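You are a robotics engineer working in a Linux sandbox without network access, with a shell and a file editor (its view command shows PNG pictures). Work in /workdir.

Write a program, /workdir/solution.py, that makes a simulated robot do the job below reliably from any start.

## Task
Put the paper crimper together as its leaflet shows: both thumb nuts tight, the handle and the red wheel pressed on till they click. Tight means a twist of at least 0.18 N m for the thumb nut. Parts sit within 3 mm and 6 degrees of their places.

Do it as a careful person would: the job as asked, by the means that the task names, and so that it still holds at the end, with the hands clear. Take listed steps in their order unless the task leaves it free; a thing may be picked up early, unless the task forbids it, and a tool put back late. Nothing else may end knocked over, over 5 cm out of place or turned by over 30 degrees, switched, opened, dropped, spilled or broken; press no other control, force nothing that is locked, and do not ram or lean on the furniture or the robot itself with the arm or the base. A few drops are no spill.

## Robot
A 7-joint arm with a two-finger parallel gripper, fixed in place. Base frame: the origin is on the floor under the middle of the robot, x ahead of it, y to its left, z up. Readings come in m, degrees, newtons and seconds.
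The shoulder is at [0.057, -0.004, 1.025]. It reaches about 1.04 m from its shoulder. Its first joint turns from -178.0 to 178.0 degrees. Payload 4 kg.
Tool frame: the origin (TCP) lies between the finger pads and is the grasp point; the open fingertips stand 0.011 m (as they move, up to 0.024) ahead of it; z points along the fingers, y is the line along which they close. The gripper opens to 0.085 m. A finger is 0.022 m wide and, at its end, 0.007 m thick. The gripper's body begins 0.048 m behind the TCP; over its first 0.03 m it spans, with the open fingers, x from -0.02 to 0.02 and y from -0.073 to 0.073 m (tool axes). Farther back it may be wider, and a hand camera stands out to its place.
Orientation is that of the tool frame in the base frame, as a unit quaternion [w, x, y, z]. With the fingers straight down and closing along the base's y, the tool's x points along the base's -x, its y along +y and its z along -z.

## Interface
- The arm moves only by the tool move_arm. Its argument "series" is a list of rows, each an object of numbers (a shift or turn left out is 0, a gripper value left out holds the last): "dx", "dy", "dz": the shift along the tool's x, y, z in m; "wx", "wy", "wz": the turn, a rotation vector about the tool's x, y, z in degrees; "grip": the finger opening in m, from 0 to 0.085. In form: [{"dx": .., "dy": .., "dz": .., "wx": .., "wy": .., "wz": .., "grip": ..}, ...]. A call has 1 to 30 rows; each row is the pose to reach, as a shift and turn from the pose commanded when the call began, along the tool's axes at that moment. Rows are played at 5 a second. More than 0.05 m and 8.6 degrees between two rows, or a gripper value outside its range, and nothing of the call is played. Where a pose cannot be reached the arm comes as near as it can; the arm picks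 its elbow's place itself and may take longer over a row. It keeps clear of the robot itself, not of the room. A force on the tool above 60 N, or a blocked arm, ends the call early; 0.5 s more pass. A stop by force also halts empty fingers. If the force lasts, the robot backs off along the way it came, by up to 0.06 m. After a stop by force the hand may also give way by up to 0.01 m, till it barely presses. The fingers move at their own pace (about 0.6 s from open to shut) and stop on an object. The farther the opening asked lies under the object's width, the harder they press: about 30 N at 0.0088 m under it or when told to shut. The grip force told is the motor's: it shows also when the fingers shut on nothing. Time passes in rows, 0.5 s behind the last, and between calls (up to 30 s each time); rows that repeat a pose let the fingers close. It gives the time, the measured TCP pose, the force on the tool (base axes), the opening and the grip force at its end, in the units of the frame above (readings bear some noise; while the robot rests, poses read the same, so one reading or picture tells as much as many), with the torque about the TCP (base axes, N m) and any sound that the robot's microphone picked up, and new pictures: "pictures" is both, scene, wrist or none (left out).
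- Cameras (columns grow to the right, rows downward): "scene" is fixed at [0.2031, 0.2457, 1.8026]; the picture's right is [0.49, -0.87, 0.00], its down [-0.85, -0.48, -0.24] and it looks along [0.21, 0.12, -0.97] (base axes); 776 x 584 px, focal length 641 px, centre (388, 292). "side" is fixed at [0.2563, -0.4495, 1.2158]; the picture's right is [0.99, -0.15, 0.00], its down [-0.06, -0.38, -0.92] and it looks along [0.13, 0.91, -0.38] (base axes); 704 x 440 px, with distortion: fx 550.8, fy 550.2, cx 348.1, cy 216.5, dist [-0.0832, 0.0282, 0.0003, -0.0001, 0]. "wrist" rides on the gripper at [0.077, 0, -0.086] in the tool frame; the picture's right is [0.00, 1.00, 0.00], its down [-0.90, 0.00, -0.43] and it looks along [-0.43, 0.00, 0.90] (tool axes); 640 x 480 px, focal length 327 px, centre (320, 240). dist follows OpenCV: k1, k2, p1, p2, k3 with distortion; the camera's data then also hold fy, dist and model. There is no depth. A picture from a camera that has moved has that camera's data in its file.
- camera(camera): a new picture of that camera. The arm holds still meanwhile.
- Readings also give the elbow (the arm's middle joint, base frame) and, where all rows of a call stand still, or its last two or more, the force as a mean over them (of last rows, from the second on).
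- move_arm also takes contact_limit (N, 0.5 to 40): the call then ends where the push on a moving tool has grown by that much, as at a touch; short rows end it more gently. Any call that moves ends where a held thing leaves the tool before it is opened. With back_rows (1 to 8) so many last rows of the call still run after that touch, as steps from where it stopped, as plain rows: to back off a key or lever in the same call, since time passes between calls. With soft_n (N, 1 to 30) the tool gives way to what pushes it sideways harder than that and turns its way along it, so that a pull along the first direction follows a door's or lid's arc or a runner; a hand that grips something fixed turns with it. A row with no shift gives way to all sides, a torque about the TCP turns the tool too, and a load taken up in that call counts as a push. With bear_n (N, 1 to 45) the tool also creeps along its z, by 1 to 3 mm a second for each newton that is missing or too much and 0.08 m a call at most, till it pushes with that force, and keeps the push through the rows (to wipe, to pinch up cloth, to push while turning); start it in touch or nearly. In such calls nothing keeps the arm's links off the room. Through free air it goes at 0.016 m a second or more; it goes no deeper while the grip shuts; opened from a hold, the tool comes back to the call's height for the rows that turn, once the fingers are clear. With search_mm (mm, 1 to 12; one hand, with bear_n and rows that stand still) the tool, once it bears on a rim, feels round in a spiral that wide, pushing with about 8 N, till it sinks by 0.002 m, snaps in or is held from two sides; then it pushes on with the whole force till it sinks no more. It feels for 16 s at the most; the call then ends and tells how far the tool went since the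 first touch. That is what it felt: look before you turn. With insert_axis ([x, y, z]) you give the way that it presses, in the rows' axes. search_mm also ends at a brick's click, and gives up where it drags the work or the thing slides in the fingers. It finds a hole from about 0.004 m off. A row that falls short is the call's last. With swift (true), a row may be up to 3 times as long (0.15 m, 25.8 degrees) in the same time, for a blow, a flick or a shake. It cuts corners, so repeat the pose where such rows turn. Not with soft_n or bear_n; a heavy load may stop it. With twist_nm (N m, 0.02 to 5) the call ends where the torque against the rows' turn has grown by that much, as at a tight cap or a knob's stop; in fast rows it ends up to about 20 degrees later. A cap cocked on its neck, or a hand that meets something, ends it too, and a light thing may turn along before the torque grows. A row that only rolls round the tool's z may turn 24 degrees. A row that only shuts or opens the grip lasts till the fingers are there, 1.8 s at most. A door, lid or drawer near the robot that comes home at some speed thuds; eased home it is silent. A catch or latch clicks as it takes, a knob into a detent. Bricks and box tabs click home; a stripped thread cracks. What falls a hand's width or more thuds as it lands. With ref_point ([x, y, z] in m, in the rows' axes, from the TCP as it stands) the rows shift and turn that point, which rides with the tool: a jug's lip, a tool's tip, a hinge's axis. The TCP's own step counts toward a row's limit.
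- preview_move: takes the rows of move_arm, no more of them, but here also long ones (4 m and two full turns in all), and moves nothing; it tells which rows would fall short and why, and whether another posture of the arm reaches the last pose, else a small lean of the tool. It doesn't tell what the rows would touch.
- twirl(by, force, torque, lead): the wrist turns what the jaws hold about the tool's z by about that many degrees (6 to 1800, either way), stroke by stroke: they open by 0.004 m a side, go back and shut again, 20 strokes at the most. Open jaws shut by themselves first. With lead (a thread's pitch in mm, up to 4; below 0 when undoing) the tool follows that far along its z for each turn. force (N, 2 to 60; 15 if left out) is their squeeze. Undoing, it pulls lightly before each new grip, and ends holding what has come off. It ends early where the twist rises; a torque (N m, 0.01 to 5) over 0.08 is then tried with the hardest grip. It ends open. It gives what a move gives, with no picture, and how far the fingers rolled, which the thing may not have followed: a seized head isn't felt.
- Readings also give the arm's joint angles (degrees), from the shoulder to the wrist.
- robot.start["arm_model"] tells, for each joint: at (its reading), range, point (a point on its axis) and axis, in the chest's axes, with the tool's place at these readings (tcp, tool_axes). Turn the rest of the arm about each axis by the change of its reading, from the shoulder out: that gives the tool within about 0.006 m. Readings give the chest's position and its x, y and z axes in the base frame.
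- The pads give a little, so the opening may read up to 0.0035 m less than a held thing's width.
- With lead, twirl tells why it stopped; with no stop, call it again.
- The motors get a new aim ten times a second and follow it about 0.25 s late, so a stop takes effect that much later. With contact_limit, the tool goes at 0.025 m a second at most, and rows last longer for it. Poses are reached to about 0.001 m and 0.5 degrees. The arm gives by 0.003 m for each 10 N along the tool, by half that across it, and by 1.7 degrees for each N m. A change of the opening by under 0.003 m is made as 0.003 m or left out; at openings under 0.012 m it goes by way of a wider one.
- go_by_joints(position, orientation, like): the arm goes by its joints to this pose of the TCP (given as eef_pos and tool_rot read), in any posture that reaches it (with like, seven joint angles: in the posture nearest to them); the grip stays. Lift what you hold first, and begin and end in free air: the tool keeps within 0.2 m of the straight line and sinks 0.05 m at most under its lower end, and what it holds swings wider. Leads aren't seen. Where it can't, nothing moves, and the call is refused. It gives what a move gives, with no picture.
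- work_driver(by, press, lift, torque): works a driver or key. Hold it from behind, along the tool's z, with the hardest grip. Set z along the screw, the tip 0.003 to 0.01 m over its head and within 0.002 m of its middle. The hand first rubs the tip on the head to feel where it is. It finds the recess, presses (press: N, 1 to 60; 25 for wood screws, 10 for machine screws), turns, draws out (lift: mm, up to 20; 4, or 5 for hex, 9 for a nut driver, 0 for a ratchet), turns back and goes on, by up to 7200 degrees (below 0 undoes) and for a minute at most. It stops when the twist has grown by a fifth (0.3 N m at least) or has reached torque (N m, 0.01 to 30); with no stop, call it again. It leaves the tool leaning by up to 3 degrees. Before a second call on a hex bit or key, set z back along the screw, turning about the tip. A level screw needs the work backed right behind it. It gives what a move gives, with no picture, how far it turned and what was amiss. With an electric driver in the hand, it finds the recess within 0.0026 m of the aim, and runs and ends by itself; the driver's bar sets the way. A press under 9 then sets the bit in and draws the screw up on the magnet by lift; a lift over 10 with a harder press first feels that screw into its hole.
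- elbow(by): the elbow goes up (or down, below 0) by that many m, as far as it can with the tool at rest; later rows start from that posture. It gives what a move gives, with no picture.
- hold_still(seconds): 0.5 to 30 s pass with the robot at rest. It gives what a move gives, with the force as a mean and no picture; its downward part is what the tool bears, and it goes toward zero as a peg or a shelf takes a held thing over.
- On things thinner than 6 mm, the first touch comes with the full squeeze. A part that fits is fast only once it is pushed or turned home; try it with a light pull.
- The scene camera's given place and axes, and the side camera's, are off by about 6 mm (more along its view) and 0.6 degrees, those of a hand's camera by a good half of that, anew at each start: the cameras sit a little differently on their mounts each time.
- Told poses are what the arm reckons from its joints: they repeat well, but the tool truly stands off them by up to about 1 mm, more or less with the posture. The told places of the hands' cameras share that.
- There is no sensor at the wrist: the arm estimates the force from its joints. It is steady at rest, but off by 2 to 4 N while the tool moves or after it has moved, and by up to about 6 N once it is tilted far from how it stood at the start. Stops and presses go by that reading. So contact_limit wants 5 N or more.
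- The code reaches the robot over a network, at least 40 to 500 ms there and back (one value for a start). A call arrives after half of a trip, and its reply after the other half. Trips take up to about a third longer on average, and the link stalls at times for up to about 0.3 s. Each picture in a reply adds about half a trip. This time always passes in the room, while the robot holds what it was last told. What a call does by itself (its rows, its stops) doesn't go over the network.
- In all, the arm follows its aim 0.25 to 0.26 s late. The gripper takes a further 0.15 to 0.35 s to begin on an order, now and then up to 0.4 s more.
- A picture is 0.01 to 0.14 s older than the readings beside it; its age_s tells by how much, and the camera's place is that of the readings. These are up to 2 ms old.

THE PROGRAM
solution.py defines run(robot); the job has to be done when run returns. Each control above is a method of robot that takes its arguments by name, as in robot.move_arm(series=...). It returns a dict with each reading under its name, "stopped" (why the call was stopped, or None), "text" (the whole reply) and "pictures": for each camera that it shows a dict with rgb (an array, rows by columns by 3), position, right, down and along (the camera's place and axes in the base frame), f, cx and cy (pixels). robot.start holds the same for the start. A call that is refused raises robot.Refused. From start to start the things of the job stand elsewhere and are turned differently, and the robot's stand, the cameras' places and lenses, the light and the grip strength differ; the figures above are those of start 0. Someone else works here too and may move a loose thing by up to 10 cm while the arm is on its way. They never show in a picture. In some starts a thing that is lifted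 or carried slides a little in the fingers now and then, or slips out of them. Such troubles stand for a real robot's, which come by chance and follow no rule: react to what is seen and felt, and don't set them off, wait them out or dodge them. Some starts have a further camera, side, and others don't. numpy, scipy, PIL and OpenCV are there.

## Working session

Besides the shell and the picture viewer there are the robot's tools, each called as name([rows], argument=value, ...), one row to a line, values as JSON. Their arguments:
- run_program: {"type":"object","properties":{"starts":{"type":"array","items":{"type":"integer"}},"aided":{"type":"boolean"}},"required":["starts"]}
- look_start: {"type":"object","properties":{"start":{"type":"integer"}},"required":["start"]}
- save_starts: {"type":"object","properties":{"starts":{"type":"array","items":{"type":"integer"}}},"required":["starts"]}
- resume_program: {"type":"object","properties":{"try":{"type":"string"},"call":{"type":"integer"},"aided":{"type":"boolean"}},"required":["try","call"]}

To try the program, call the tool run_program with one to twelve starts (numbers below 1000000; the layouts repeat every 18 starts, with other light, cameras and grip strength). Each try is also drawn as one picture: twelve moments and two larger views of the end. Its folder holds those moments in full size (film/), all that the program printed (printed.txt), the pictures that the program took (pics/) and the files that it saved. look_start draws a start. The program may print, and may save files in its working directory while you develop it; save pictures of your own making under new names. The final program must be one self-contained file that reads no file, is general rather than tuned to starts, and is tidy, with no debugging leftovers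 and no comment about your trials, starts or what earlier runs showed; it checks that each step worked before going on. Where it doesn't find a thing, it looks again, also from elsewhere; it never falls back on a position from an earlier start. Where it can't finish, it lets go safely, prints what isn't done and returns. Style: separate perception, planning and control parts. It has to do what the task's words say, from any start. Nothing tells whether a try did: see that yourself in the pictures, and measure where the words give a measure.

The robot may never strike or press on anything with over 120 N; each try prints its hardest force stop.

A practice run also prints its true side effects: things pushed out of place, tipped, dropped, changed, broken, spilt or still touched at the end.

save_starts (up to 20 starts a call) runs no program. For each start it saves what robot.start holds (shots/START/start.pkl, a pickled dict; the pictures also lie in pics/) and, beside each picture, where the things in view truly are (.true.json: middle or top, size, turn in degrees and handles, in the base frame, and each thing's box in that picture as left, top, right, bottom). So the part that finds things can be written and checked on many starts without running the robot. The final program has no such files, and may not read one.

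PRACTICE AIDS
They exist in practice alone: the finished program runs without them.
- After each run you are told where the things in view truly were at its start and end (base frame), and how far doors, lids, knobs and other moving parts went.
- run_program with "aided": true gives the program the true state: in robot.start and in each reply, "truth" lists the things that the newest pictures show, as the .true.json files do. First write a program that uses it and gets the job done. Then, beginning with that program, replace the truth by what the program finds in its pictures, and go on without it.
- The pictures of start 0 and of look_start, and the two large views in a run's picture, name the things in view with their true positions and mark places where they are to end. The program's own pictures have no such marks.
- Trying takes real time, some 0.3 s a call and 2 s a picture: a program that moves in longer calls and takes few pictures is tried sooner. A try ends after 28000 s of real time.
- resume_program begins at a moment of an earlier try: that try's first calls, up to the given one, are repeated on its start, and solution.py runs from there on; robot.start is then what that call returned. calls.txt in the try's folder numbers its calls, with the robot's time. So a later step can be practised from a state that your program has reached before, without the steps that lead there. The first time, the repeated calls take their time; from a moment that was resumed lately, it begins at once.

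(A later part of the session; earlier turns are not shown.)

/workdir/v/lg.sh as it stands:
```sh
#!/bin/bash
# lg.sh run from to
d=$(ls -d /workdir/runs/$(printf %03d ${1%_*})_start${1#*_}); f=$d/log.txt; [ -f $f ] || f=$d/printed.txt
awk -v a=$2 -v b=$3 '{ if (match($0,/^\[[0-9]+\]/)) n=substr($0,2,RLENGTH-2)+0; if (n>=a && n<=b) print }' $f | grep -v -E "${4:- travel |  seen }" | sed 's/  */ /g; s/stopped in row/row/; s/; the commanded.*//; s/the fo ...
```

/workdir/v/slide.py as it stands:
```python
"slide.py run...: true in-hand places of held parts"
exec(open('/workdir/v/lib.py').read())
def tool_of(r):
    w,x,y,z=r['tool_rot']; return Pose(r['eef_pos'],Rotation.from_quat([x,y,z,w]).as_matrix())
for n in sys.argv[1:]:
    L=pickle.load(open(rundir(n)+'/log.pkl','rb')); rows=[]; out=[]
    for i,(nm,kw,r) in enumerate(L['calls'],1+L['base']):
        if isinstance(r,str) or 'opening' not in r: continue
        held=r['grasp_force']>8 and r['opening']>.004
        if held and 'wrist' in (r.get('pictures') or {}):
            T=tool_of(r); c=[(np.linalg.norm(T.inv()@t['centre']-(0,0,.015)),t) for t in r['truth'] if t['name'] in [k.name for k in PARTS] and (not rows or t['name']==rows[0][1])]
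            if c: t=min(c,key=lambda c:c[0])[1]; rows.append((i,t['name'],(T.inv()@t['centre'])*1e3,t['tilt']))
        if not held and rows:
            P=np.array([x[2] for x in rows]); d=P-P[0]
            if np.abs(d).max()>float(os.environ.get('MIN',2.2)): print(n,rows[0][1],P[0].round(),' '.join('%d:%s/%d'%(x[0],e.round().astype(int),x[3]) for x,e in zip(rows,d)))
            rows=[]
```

```bash
cd /workdir && python3 v/slide.py 9_2 9_4 9_6 9_7 9_10 9_12 9_13 9_15 9_16 9_17 | sed 's/  */ /g' | cut -c1-220; grep -h SLID runs/009_start{2,4,6,7,10,12,13,15,16,17}/printed.txt | sed 's/  */ /g' | cut -c1-150 | head -20; echo; for s in 2 4 6 7 10 12 13 15 16 17; do grep -E ' grope |held ' runs/009_start$s/printed.txt | awk -v s=$s '/held/{n=$3" "$4" "$5} /grope/{print s, n, $0}' | cut -c1-100 | head -4; done; v/lg.sh 9_8 24 34 'load'
```

```text
9_4 turning wheel [ 3. -0. 17.] 176:[0 0 0]/0 179:[-3 0 -1]/90 180:[-2 0 -1]/90
9_10 bridge plate [ 1. -0. 12.] 166:[0 0 0]/0 168:[0 0 5]/1 169:[0 0 5]/0 170:[0 0 5]/0 171:[0 0 5]/0
[168] load bridge plate [1. 0.02 2.89] SLID [1.59 0.01 4.61] [-0.21 -0.74 0.3 ] q [0.92 0.19 0.79]
[169] load bridge plate [2.59 0.03 7.51] SLID [-1.57 -0.02 0.6 ] [-0.3 0.4 0.04] q [0.92 0.67 0.9 ]
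[43] load bearing block [0.54 0.01 0.18] SLID [ 1.36 -0.03 0.16] [ 0.07 1.41 -0.78] q [0.91 0.48 0.85]
[27] load fluted roller [0.45 0.17 0.64] SLID [-5.5 -0.02 15.79] [-0.06 4.2 1.55] q [0.52 0.42 0.76]

2 move_arm stopped in [129] grope [-0.0017, -0.0015, -0.007] [-0.2  1.3  2. ]
4 move_arm stopped in [131] grope [-0.001, -0.0007, -0.0067] [ 0.2 -0.5  0.8]
4 move_arm stopped in [165] grope [0.0, -0.0012, 0.0007] [-0.3  0.9  2.7]
7 move_arm stopped in [16] grope [-0.0001, -0.0008, -0.0054] [-0.9  0.2 -0.9]
7 move_arm stopped in [116] grope [-0.0003, -0.0013, -0.0002] [-1.6 -0.8  1. ]
10 move_arm stopped in [43] grope [-0.0009, -0.0008, -0.055] [ 0.  -2.5  2. ]
10 move_arm stopped in [47] grope [-0.0009, -0.0008, -0.0551] [-1.1 -1.5  1.1]
10 move_arm stopped in [51] grope [-0.0005, -0.001, -0.0548] [-1.2 -1.9  2.6]
12 move_arm stopped in [16] grope [-0.0007, 0.0, -0.0059] [ 1.4 -2.2 -2.4]
13 move_arm stopped in [51] grope [0.0, 0.0003, 0.0001] [-1.3 -1.9 -0.1]
13 move_arm stopped in [55] grope [-0.0003, -0.0001, 0.0001] [-0.6 -2.8  0.4]
13 upper left bearing [98] grope [0.0047, -0.0093, 0.0006] [ 3.2 -4.   9.9]
13 upper left bearing [103] grope [0.0025, -0.0007, 0.0] [-0.9  3.2  7.5]
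16 fluted roller held [16] grope [-0.0007, -0.0009, -0.0003] [11.1  6.8  1.7]
16 move_arm stopped in [21] grope [-0.005, -0.001, -0.071] [ 1.2 -2.  -1.8]
16 move_arm stopped in [26] grope [-0.0023, 0.0004, -0.0669] [ 2.2 -0.6 -2.5]
16 lower left bearing [140] grope [-0.0016, 0.0003, -0.0005] [11.4  0.5  6.5]
[24] STOP move_arm row 16: touch
[24] enter 37.3839 [-2.4 2. -2.9]
[25] STOP move_arm row 3: it sank and bears again, or is held from two sides
[25] grope [-0.0036, 0.0002, -0.0074] [-2.3 1.1 -2.7]
[26] entered 30.4627 [-3.39 0.69 30. ]
[27] align [311.27 527.66 739.87] -45.0049 0.5127 [ 3.31 -0.86 -6.55] 1.7546 [-0.7 2.1 -3.4]
[28] align [311.3 527.11 739.77] -44.9791 0.4483 [ 0.14 -0.49 -0.36] 0.2401 [-0.7 1.9 -2.6]
[29] STOP move_arm row 17: touch
[29] enter 37.6611 [-0.5 0.5 -1.4]
[30] STOP move_arm row 3: it sank and bears again, or is held from two sides
[30] grope [-0.0045, -0.0012, -0.0089] [-0.9 3.3 -1.7]
[31] entered 30.4099 [-4.68 -0.75 28.98]
fluted roller: it doesn't go in
[32] SETBACK [310.01 527.56 884.3 ]
[33] STOP move_arm row 8: the force on the tool passed its limit at 60 N (the readings are from after the stop); the c
fluted roller: the arm stopped short (row 8: the force on the tool passed its limit at 60 N (the readings are from after the stop)
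[33] SETBACK [237.61 591.06 950.8 ]
[34] travel [93.9 60.4 3.3 53.4 10.2 57.4 34.7] [92.84 60.1 0. 53.61 13.71 57.37 32.65] [5.24 0.46]
```

```bash
cd /workdir; wc p/*.py; cat p/1_geometry.py p/2_kit.py
```

```text
  236  1331 10278 p/1_geometry.py
  211  1634 11590 p/2_kit.py
  585  4264 33612 p/3_perception.py
  282  1893 14439 p/4_planning.py
  128   737  6564 p/5_control.py
  321  1709 16543 p/6_job.py
 1763 11568 93026 total
"""Assembles the paper crimper as its leaflet shows.

The program has six parts: geometry, the kit (the parts' forms and places), perception (finding things in pictures
and fitting their edges), planning (grasps and paths), control (the arm's moves) and the job that ties them together.
Lengths are in m and angles in degrees, but for the parts' drawings, which are in mm.
"""
import copy
import itertools
from functools import lru_cache, partial

import cv2
import numpy as np
from scipy import ndimage
from scipy.linalg import block_diag
from scipy.spatial.transform import Rotation

# ======================================================================================================================
# Geometry
# ======================================================================================================================

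MM = 1e-3
X, Y, Z = np.eye(3)


def unit(v):
    v = np.asarray(v, float)
    return v / np.maximum(np.linalg.norm(v, axis=-1, keepdims=True), 1e-12)


def turn(axis, degrees):
    return Rotation.from_rotvec(unit(axis) * np.radians(degrees)).as_matrix()


def angle_between(a, b):
    return float(np.degrees(np.arccos(np.clip(unit(a) @ unit(b), -1, 1))))


def angle_about(axis, a, b):
    return float(np.degrees(np.arctan2(np.cross(a, b) @ axis, a @ b)))


def swing(a, b):
    """The least rotation that lays direction a onto direction b."""
    axis = np.cross(a, b)
    return turn(axis if np.linalg.norm(axis) > 1e-9 else np.cross(a, (1, 2, 3.3)), angle_between(a, b))


def ramp(value, low, high):
    return np.clip((value - low) / (high - low), 0, 1)


class Pose:
    """A rigid placement: position p and rotation matrix R."""

    def __init__(self, p=(0, 0, 0), R=None):
        self.p = np.array(p, float)
        self.R = np.eye(3) if R is None else np.array(R, float)

    def __matmul__(self, other):
        if isinstance(other, Pose):
            return Pose(self.p + self.R @ other.p, self.R @ other.R)
        return np.asarray(other, float) @ self.R.T + self.p

    def inv(self):
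        return Pose(-self.R.T @ self.p, self.R.T)

    def shifted(self, by):
        return Pose(self.p + by, self.R)

    def nudged(self, step):
        """Shifted by step[:3] and turned about its own origin by the rotation vector step[3:]."""
        return Pose(self.p + step[:3], Rotation.from_rotvec(step[3:]).as_matrix() @ self.R)

    def offset_from(self, other):
        """The step that nudges the other pose onto this one."""
        return np.r_[self.p - other.p, Rotation.from_matrix(self.R @ other.R.T).as_rotvec()]

    def distance(self, other):
        """How far it is from the other pose, in m and in degrees."""
        step = self.offset_from(other)
        return float(np.linalg.norm(step[:3])), float(np.degrees(np.linalg.norm(step[3:])))

    @property
    def yaw(self):
        return float(np.degrees(np.arctan2(self.R[1, 0], self.R[0, 0])))


def spread(half, spacing):
    count = max(1, int(2 * half / spacing + 0.1))
    return (np.arange(count) + 0.5) / count * 2 * half - half


def ring(a, b, count):
    """Outward directions and tangents round a circle in the plane of a and b."""
    return [(a * np.cos(t) + b * np.sin(t), b * np.cos(t) - a * np.sin(t))
            for t in (np.arange(count) + 0.5) * 2 * np.pi / count]


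class Solid:
    """A box, or with an axis a cylinder, that lies along its part's axes. It is drawn in mm."""

    def __init__(self, x, y, z, axis=None, bevel=0.0, drawn=True):
        span = np.sort(np.array([x, y, z], float), axis=1) * MM
        self.centre, self.half = span.mean(1), (span[:, 1] - span[:, 0]) / 2
        self.axis, self.bevel, self.drawn = axis, bevel * MM, drawn
        self.across = None if axis is None else [(axis + 1) % 3, (axis + 2) % 3]
        if axis is None:
            corners = np.array(list(itertools.product((-1, 1), repeat=3)))
        else:
            corners = np.array([out + end * np.eye(3)[axis] for out, _ in ring(*np.eye(3)[self.across], 24)
                                for end in (-1, 1)])
        self.corners = self.centre + corners * self.half

    def distance(self, points):
        """Signed distances of points from the surface, below zero inside."""
        q = points - self.centre
        if self.axis is None:
            q = np.abs(q) - self.half
        else:
            q = np.stack([np.abs(q[:, self.axis]) - self.half[self.axis],
                          np.linalg.norm(q[:, self.across], axis=1) - self.half[self.across[0]]], 1)

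    def hides(self, eye, points):
        """Which of the sight lines from the eye to the points pass through the solid."""
        o, d = eye - self.centre, points - eye
        d = np.where(np.abs(d) < 1e-12, 1e-12, d)
        half = np.maximum(self.half - 0.3 * MM - 0.45 * self.bevel, 1e-5)
        a, b = (-half - o) / d, (half - o) / d
        enter, leave = np.minimum(a, b).max(1), np.maximum(a, b).min(1)
        if self.axis is not None:
            o, d, radius = o[self.across], d[:, self.across], half[self.across[0]]
            dd, do = (d ** 2).sum(1), d @ o
            root = np.sqrt(np.maximum(do ** 2 - dd * (o @ o - radius ** 2), 0))
            enter, leave = np.maximum(enter, (-do - root) / dd), np.minimum(leave, (-do + root) / dd)
        return (enter < leave) & (enter < 1) & (leave > 0)

    def skin(self, spacing):
        """Points all over the surface."""
        counts = np.ceil(2 * self.half / spacing).astype(int) + 1
        grid = np.stack(np.meshgrid(*[np.linspace(-1, 1, n) for n in counts]), -1).reshape(-1, 3)
        grid = grid[np.abs(grid).max(1) == 1]
        if self.axis is not None:
            flat = grid[:, self.across]
            grid[:, self.across] = unit(flat) * np.abs(flat).max(1, keepdims=True)
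        return self.centre + grid * self.half

    def edges(self, spacing):
        """Rows of: point inside the bevel, tangent, the two faces' normals, bevel radius, side of a cylinder."""
        rows, bevel = [], self.bevel
        for k in range(3) if self.axis is None else [self.axis]:
            along, a, b = np.roll(np.eye(3), -k, axis=0)
            steps = spread(self.half[k] - bevel, spacing)
            if self.axis is None:
                for na, nb in ((a, b), (a, -b), (-a, b), (-a, -b)):
                    core = self.centre + (na + nb) * (self.half - bevel)
                    rows += [np.r_[core + t * along, along, na, nb, bevel, 0] for t in steps]
                continue
            radius = self.half @ a
            rows += [np.r_[self.centre + t * along, along, a, b, radius, side] for t in steps for side in (-1, 1)]
            for out, tangent in ring(a, b, max(12, int(2 * np.pi * radius / spacing))):
                for end in (along, -along):
                    core = self.centre + end * (self.half[k] - bevel) + out * (radius - bevel)
                    rows.append(np.r_[core, tangent, end, out, bevel, 0])
        return np.array(rows)


def rod(axis, span, diameter, at=(0, 0), **options):
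    """A cylinder along an axis; at gives its place along the other two axes, in their order."""
    spans = [(c - diameter / 2, c + diameter / 2) for c in at]
    spans.insert(axis, span)
    return Solid(*spans, axis=axis, **options)


def hole(centre, normal, diameter):
    """The rim of a hole in a face, as edge rows."""
    return [np.r_[(np.array(centre) + out * diameter / 2) * MM, tangent, normal, normal, 0, 0]
            for out, tangent in ring(np.roll(normal, 1), np.roll(normal, 2), 20)]


def line(start, end, normal, spacing=2.0):
    """A line on a face, as edge rows."""
    start, end = np.array(start) * MM, np.array(end) * MM
    tangent = unit(end - start)
    return [np.r_[(start + end) / 2 + t * tangent, tangent, normal, normal, 0, 0]
            for t in spread(np.linalg.norm(end - start) / 2, spacing * MM)]


class Shape:
    """A thing's form: its solids and the edges that a camera can see on it."""

    def __init__(self, solids, marks=(), spacing=2.0):
        self.solids = solids
        self.corners = np.vstack([solid.corners for solid in solids])
        self.centre = (self.corners.min(0) + self.corners.max(0)) / 2
        self.radius = np.linalg.norm(self.corners - self.centre, axis=1).max()
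        rows = [np.array(marks).reshape(-1, 14)]
        for solid in (s for s in solids if s.drawn):
            edges = solid.edges(spacing * MM)
            a, b = edges[:, 6:9], edges[:, 9:12]
            corner = edges[:, :3] + (a + b) * edges[:, 12:13]
            joined = np.zeros(len(edges), bool)
            for other, probe in itertools.product(solids, (a - b, b - a)):
                if other is not solid:
                    joined |= other.distance(corner + 0.4 * MM * probe) < 0
            rows.append(edges[~joined | (edges[:, 13] != 0)])
        self.edges = np.vstack(rows)

    def outline(self, eye):
        """The edge points that face the eye, their outward directions, and which of them are silhouette."""
        e = self.edges
        core, tangent, a, b, radius, side = e[:, :3], e[:, 3:6], e[:, 6:9], e[:, 9:12], e[:, 12:13], e[:, 13]
        sight = unit(eye - core)
        facing_a, facing_b = (a * sight).sum(1), (b * sight).sum(1)
        out = np.cross(tangent, sight)
        crosswise = np.linalg.norm(out, axis=1) > 0.2
        out = unit(out) * np.where(side != 0, side, np.where((out * (a + b)).sum(1) < 0, -1, 1))[:, None]
        silhouette = (side != 0) | ((facing_a > 0) != (facing_b > 0))
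        points = core + radius * np.where(silhouette[:, None], out, unit(a + b))
        keep = crosswise & (silhouette | (np.minimum(facing_a, facing_b) > 0.15))
        keep[keep] = ~self.hides(eye, points[keep])
        return points[keep], tangent[keep], out[keep], silhouette[keep]

    def hides(self, eye, points):
        hidden = np.zeros(len(points), bool)
        for solid in self.solids:
            hidden |= solid.hides(eye, points)
        return hidden

    def distance(self, points):
        return np.min([solid.distance(points) for solid in self.solids], axis=0)

    @lru_cache(maxsize=None)
    def skin(self, spacing):
        return np.vstack([solid.skin(spacing) for solid in self.solids])


# ======================================================================================================================
# The kit and the hand
# ======================================================================================================================
# The frame's x runs along the rollers toward the wheel, its y away from the red stripe, its z up from the bench.

BENCH = 0.74
TRAY_FLOOR = 4 * MM
TRAY_RIM = 12 * MM
THREAD_PITCH_MM = 1.0
SIDES = (1, -1)
CORNERS = list(itertools.product(SIDES, SIDES))
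LEVEL = np.eye(3)


class Grip:
    """A way to hold a part: the line of closing, the point between the pads, the width there, and how far past
    that point the fingertips may reach, best first. Measures are in mm."""

    def __init__(self, closing, centre, width, bites, cost=0.0):
        self.closing, self.centre, self.width = closing, np.array(centre) * MM, width * MM
        self.bites, self.cost = np.array(bites) * MM, cost


class Kind:
    """A sort of thing. rests are the ways in which it can lie, the usual ones first; flips are the axes about which
    half a turn leaves it the same, axis is the one that it is round about, and lookalike is a move that leaves all
    but its details in place."""

    def __init__(self, name, colour, shape, rests=(LEVEL,), usual=1, flips=(), axis=None, lookalike=None, grips=()):
        self.name, self.colour, self.shape, self.rests, self.usual = name, colour, shape, rests, usual
        self.axis, self.lookalike, self.grips = axis, lookalike, grips
        self.flips = [LEVEL] + [turn(flip, 180) for flip in flips]
        self.long = shape.radius > 0.05

    def twins(self, step=15):
        """The rotations that leave it the same."""
        rolls = [LEVEL] if self.axis is None else [turn(self.axis, a) for a in range(0, 360, step)]
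        return [flip @ roll for flip in self.flips for roll in rolls]

    def turned(self, pose, R):
        """The pose with its middle kept and another rotation."""
        return Pose(pose @ self.shape.centre - R @ self.shape.centre, R)

    def nearest_twin(self, pose, like):
        """Of the poses that show the thing just as pose does, the one that is turned least from like."""
        twins = []
        for flip in self.flips:
            R = pose.R @ flip
            if self.axis is not None:
                R = swing(like.R @ self.axis, R @ self.axis) @ like.R
            twins.append(self.turned(pose, R))
        return min(twins, key=lambda twin: twin.distance(like)[1])

    def misfit(self, pose, like):
        """How far its farthest point lies from where it would be at another pose."""
        corners = self.shape.corners
        return float(np.linalg.norm(self.nearest_twin(pose, like) @ corners - like @ corners, axis=1).max())

    def yaws(self, rest, step):
        """The turns about the vertical that differ from each other when it lies that way."""
        if self.axis is not None and abs(Z @ rest @ self.axis) > 0.99:
            return [0.0]
        lying, turned = Pose(R=rest), Pose(R=turn(Z, 180) @ rest)
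        return np.arange(0, 180 if self.nearest_twin(turned, lying).distance(lying)[1] < 1 else 360, step)

    def resting(self, rest, yaw, place, floor):
        """Its pose when it lies on a floor with its middle over a place."""
        R = turn(Z, yaw) @ rest
        return Pose(np.r_[place[:2] - (R @ self.shape.centre)[:2], floor - (self.shape.corners @ R[2]).min()], R)


class Thing:
    """One thing of a kind, at a pose in the base frame. One that lies askew keeps the views that it was fitted to."""

    def __init__(self, kind, pose, quality=1.0, views=()):
        self.kind, self.pose, self.quality, self.views = kind, pose, quality, list(views)

    @property
    def centre(self):
        return self.pose @ self.kind.shape.centre

    @property
    def foot(self):
        return (self.pose @ self.kind.shape.corners)[:, 2].min()


def frame_shape():
    solids = [Solid((-95, 95), (-74.4, 74.4), (2.2, 11.9), bevel=1.4)]
    solids += [Solid((s * 68, s * 79.8), (-8.5, 8.5), (11.9, 34.4), bevel=1.4) for s in SIDES]
    for s, t in CORNERS:
        solids += [Solid((s * 68, s * 79.8), (t * 8.5, t * 26.6), (11.9, 107), bevel=1.4),
                   rod(2, (11.9, 54), 11.8, (s * 50, t * 47)),
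                   rod(2, (54, 65.6), 5.7, (s * 50, t * 47), bevel=1.5),
                   rod(2, (107, 128.8 if s == t else 114.2), 5.6, (s * 74, t * 18), bevel=1.5, drawn=s != t)]
    stripe = [(-30, -73.4, 11.9), (-30, -62.1, 11.9), (30, -62.1, 11.9), (30, -73.4, 11.9)]
    return Shape(solids, [row for a, b in zip(stripe, stripe[1:]) for row in line(a, b, Z)], spacing=3)


def tray_shape(length, width):
    x, y, top = length / 2, width / 2, TRAY_RIM / MM
    solids = [Solid((-x + 1, x - 1), (-y + 1, y - 1), (0, TRAY_FLOOR / MM), drawn=False)]
    for s in SIDES:
        solids += [Solid((s * x, s * (x - 4)), (-y, y), (0, top), bevel=1.5),
                   Solid((-x, x), (s * y, s * (y - 4)), (0, top), bevel=1.5)]
    return Shape(solids, spacing=8)


def roller_shape(body, extra=()):
    return Shape([body, *[rod(0, (s * 60, s * 84.6), 15.8, bevel=0.5) for s in SIDES], *extra])


UPSIDE_DOWN, ON_SIDE, ON_END = turn(X, 180), turn(X, 90), turn(Y, 90)

FRAME = Kind("frame", "teal", frame_shape())
TRAYS = [Kind("fittings tray", "blue", tray_shape(280, 290), flips=[Z]),
         Kind("roller tray", "blue", tray_shape(250, 270), flips=[Z])]
FLUTED = Kind("fluted roller", "steel",
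              roller_shape(rod(0, (-60.8, 60.8), 35.8, bevel=0.3),
                           [rod(0, (-62.9, 62.9), 31, bevel=1), rod(0, (84.6, 105.4), 9.4, bevel=2.5)]),
              axis=X, lookalike=Pose(R=turn(Z, 180)), grips=[Grip(Y, (2, 0, 0), 35, (13, 10, 7))])
RUBBER = Kind("rubber roller", "red", roller_shape(rod(0, (-62.6, 62.6), 35.9, bevel=3.6)),
              flips=[Z], axis=X, grips=[Grip(Y, (0, 0, 0), 35, (13, 10, 7))])
TABLE = Kind("feed table", "white",
             Shape([Solid((-43, 43), (-23, 23), (0, 4.7))] + [Solid((s * 43, s * 57), (-23, 23), (0, 17.8)) for s in SIDES],
                   [row for s in SIDES for row in hole((s * 50, 0, 17.8), Z, 6.8) + hole((s * 50, 0, 0), -Z, 6.8)]),
             rests=(LEVEL, UPSIDE_DOWN, ON_SIDE), flips=[Z], lookalike=Pose(17.8 * MM * Z, UPSIDE_DOWN),
             grips=[Grip(X, (s * 50, t * 6, 11), 14, (4, 1, -2)) for s, t in CORNERS]
             + [Grip(Y, (s * 45, 0, 9), 46, (6, 3, 0), cost=0.5) for s in SIDES])
BLOCK = Kind("bearing block", "gold",
             Shape([Solid((-6.8, 6.8), (-7.9, 7.9), (0, 20), bevel=0.5)]
                   + [Solid((s * 6.8, s * 9.8), (-12.9, 12.9), (0, 20), bevel=1) for s in SIDES],
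                   [row for s, t in CORNERS for row in line((s * 6.8, -7, 10 + t * 10), (s * 6.8, 7, 10 + t * 10), t * Z, 1.5)],
                   spacing=1.5),
             rests=(LEVEL, ON_END, ON_SIDE), flips=[X, Y, Z],
             grips=[Grip(X, (0, 0, 10), 19.6, (4, 2, 0)), Grip(Y, (0, 0, 10), 25.8, (6, 4, 2), cost=1),
                    Grip(Z, (0, 0, 10), 20, (5, 3, 1), cost=1)])
BRIDGE = Kind("bridge plate", "teal",
              Shape([Solid((-82.9, 82.9), (-27, 27), (0, 7.9))] + [rod(2, (7.9, 16.5), 6, (s * 28, 0), bevel=1.5) for s in SIDES],
                    [row for s, t in CORNERS
                     for row in hole((s * 74, t * 18, 7.9), Z, 7.3) + hole((s * 74, t * 18, 0), -Z, 7.3)]),
              rests=(LEVEL, UPSIDE_DOWN), flips=[Z], lookalike=Pose(7.9 * MM * Z, UPSIDE_DOWN),
              grips=[Grip(Y, (0, 0, 4), 54, (8, 5, 3.3))])
NUT = Kind("thumb nut", "black",
           Shape([rod(2, (4.9, 16), 25.4, bevel=0.3), rod(2, (0, 4.9), 15.4)],
                 hole((0, 0, 16), Z, 6.4) + hole((0, 0, 0), -Z, 6.4), spacing=1.5),
           rests=(LEVEL, UPSIDE_DOWN, ON_SIDE), axis=Z, grips=[Grip(X, (0, 0, 10.5), 26.3, (7, 5, 3, 0.5))])
HANDLE = Kind("carrying handle", "black",
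              Shape([Solid((-34.9, 34.9), (-7, 7), (24.2, 35.7), bevel=2.4)]
                    + [Solid((s * 21.1, s * 34.9), (-7, 7), (0, 24.2)) for s in SIDES]),
              rests=(LEVEL, ON_SIDE, UPSIDE_DOWN), usual=2, flips=[Z],
              grips=[Grip(X, (0, 0, 22), 70, (8, 4, 0, -3.5)), Grip(Y, (0, 0, 30), 14, (9, 6, 3), cost=0.3)])
WHEEL = Kind("turning wheel", "red", Shape([rod(2, (8.5, 26), 46.3, bevel=3), rod(2, (0, 8.5), 20)], hole((0, 0, 0), -Z, 10)),
             rests=(LEVEL, UPSIDE_DOWN, ON_SIDE), axis=Z, grips=[Grip(X, (0, 0, 17.5), 47, (10, 7, 4))])

PARTS = [FLUTED, RUBBER, TABLE, BLOCK, BRIDGE, NUT, HANDLE, WHEEL]
LEAFLET = Kind("leaflet", "white", Shape([Solid((-290, 290), (0, 20), (0, 310), drawn=False)]))
LEAFLET_STAND = Pose((0, 0.115, 0), turn(X, -26))


class Seat:
    """A part's place on the frame. It goes in along the way and is guided over the last mm of travel. Over the last
    snug mm it has to be screwed or pressed; it is let go so many mm short where the fingers can't follow it."""

    def __init__(self, name, kind, place, travel, way=-Z, attitude=LEVEL, snug=0.0, short=0.0):
        self.name, self.kind, self.pose = name, kind, Pose(np.array(place) * MM, attitude)
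        self.way, self.travel, self.snug, self.short = way, travel * MM, snug * MM, short * MM


SEATS = [Seat("fluted roller", FLUTED, (0, 0, 42.3), 73),
         Seat("back feed table", TABLE, (0, 47, 54), 11.6),
         Seat("front feed table", TABLE, (0, -47, 54), 11.6),
         Seat("lower left bearing block", BLOCK, (-73.9, 0, 50.2), 56.8, short=5),
         Seat("lower right bearing block", BLOCK, (73.9, 0, 50.2), 56.8, short=5),
         Seat("rubber roller", RUBBER, (0, 0, 78.2), 37),
         Seat("upper left bearing block", BLOCK, (-73.9, 0, 86.2), 20.8, short=5),
         Seat("upper right bearing block", BLOCK, (73.9, 0, 86.2), 20.8, short=5),
         Seat("bridge plate", BRIDGE, (0, 0, 107), 21.8),
         Seat("left thumb nut", NUT, (-74, -18, 115), 13.8, snug=6),
         Seat("right thumb nut", NUT, (74, 18, 115), 13.8, snug=6),
         Seat("carrying handle", HANDLE, (0, 0, 115), 8.5, snug=2.5),
         Seat("red wheel", WHEEL, (85, 0, 42.3), 20.4, way=-X, attitude=ON_END, snug=3)]

FULL_OPENING = 0.085
CAMERA_MOUNT = Pose((0.0772, 0, -0.0861), turn(Y, -25.5) @ turn(Z, 90))


def fingertip(gap):
    """How far the fingertips stand ahead of the TCP at this opening."""
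    return (np.sqrt(57.1 ** 2 - (gap / MM / 2 - 5) ** 2) - 31.9) * MM


@lru_cache(maxsize=None)
def hand_shapes(gap_mm):
    """The pads, the rest of the fingers, and the hand's body with its camera, in the tool frame."""
    half, tip = gap_mm / 2, fingertip(gap_mm * MM) / MM
    pads, links = [], []
    for s in SIDES:
        pads.append(Solid((-11, 11), (s * half, s * (half + 7)), (tip - 38, tip), drawn=False))
        links += [Solid((-8, 8), (s * (half + 7), s * (half + 14)), (tip - 38, tip - 7), drawn=False),
                  Solid((-14, 14), (s * (half + 2), s * (half + 33)), (tip - 58, tip - 35), drawn=False),
                  Solid((-20, 20), (s * (half + 2), s * (half + 16)), (-60, tip - 40), drawn=False)]
    body = [Solid((-20, 20), (-73, 73), (-80, -48), drawn=False), rod(2, (-145, -66), 78, drawn=False),
            rod(2, (-330, -145), 94, drawn=False), Solid((55, 124), (-30, 30), (-130, -72), drawn=False)]
    return Shape(pads), Shape(links), Shape(body)


OPEN_PADS = Kind("open pads", "black",
                 Shape([Solid((-11.1, 11.1), (s * 43.2, s * 49.9), (-25.8, 12.2)) for s in SIDES],
                       [row for s in SIDES for row in line((11.1, s * 43, 8.7), (11.1, s * 50, 8.7), X, 0.6)], spacing=1.5))
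```

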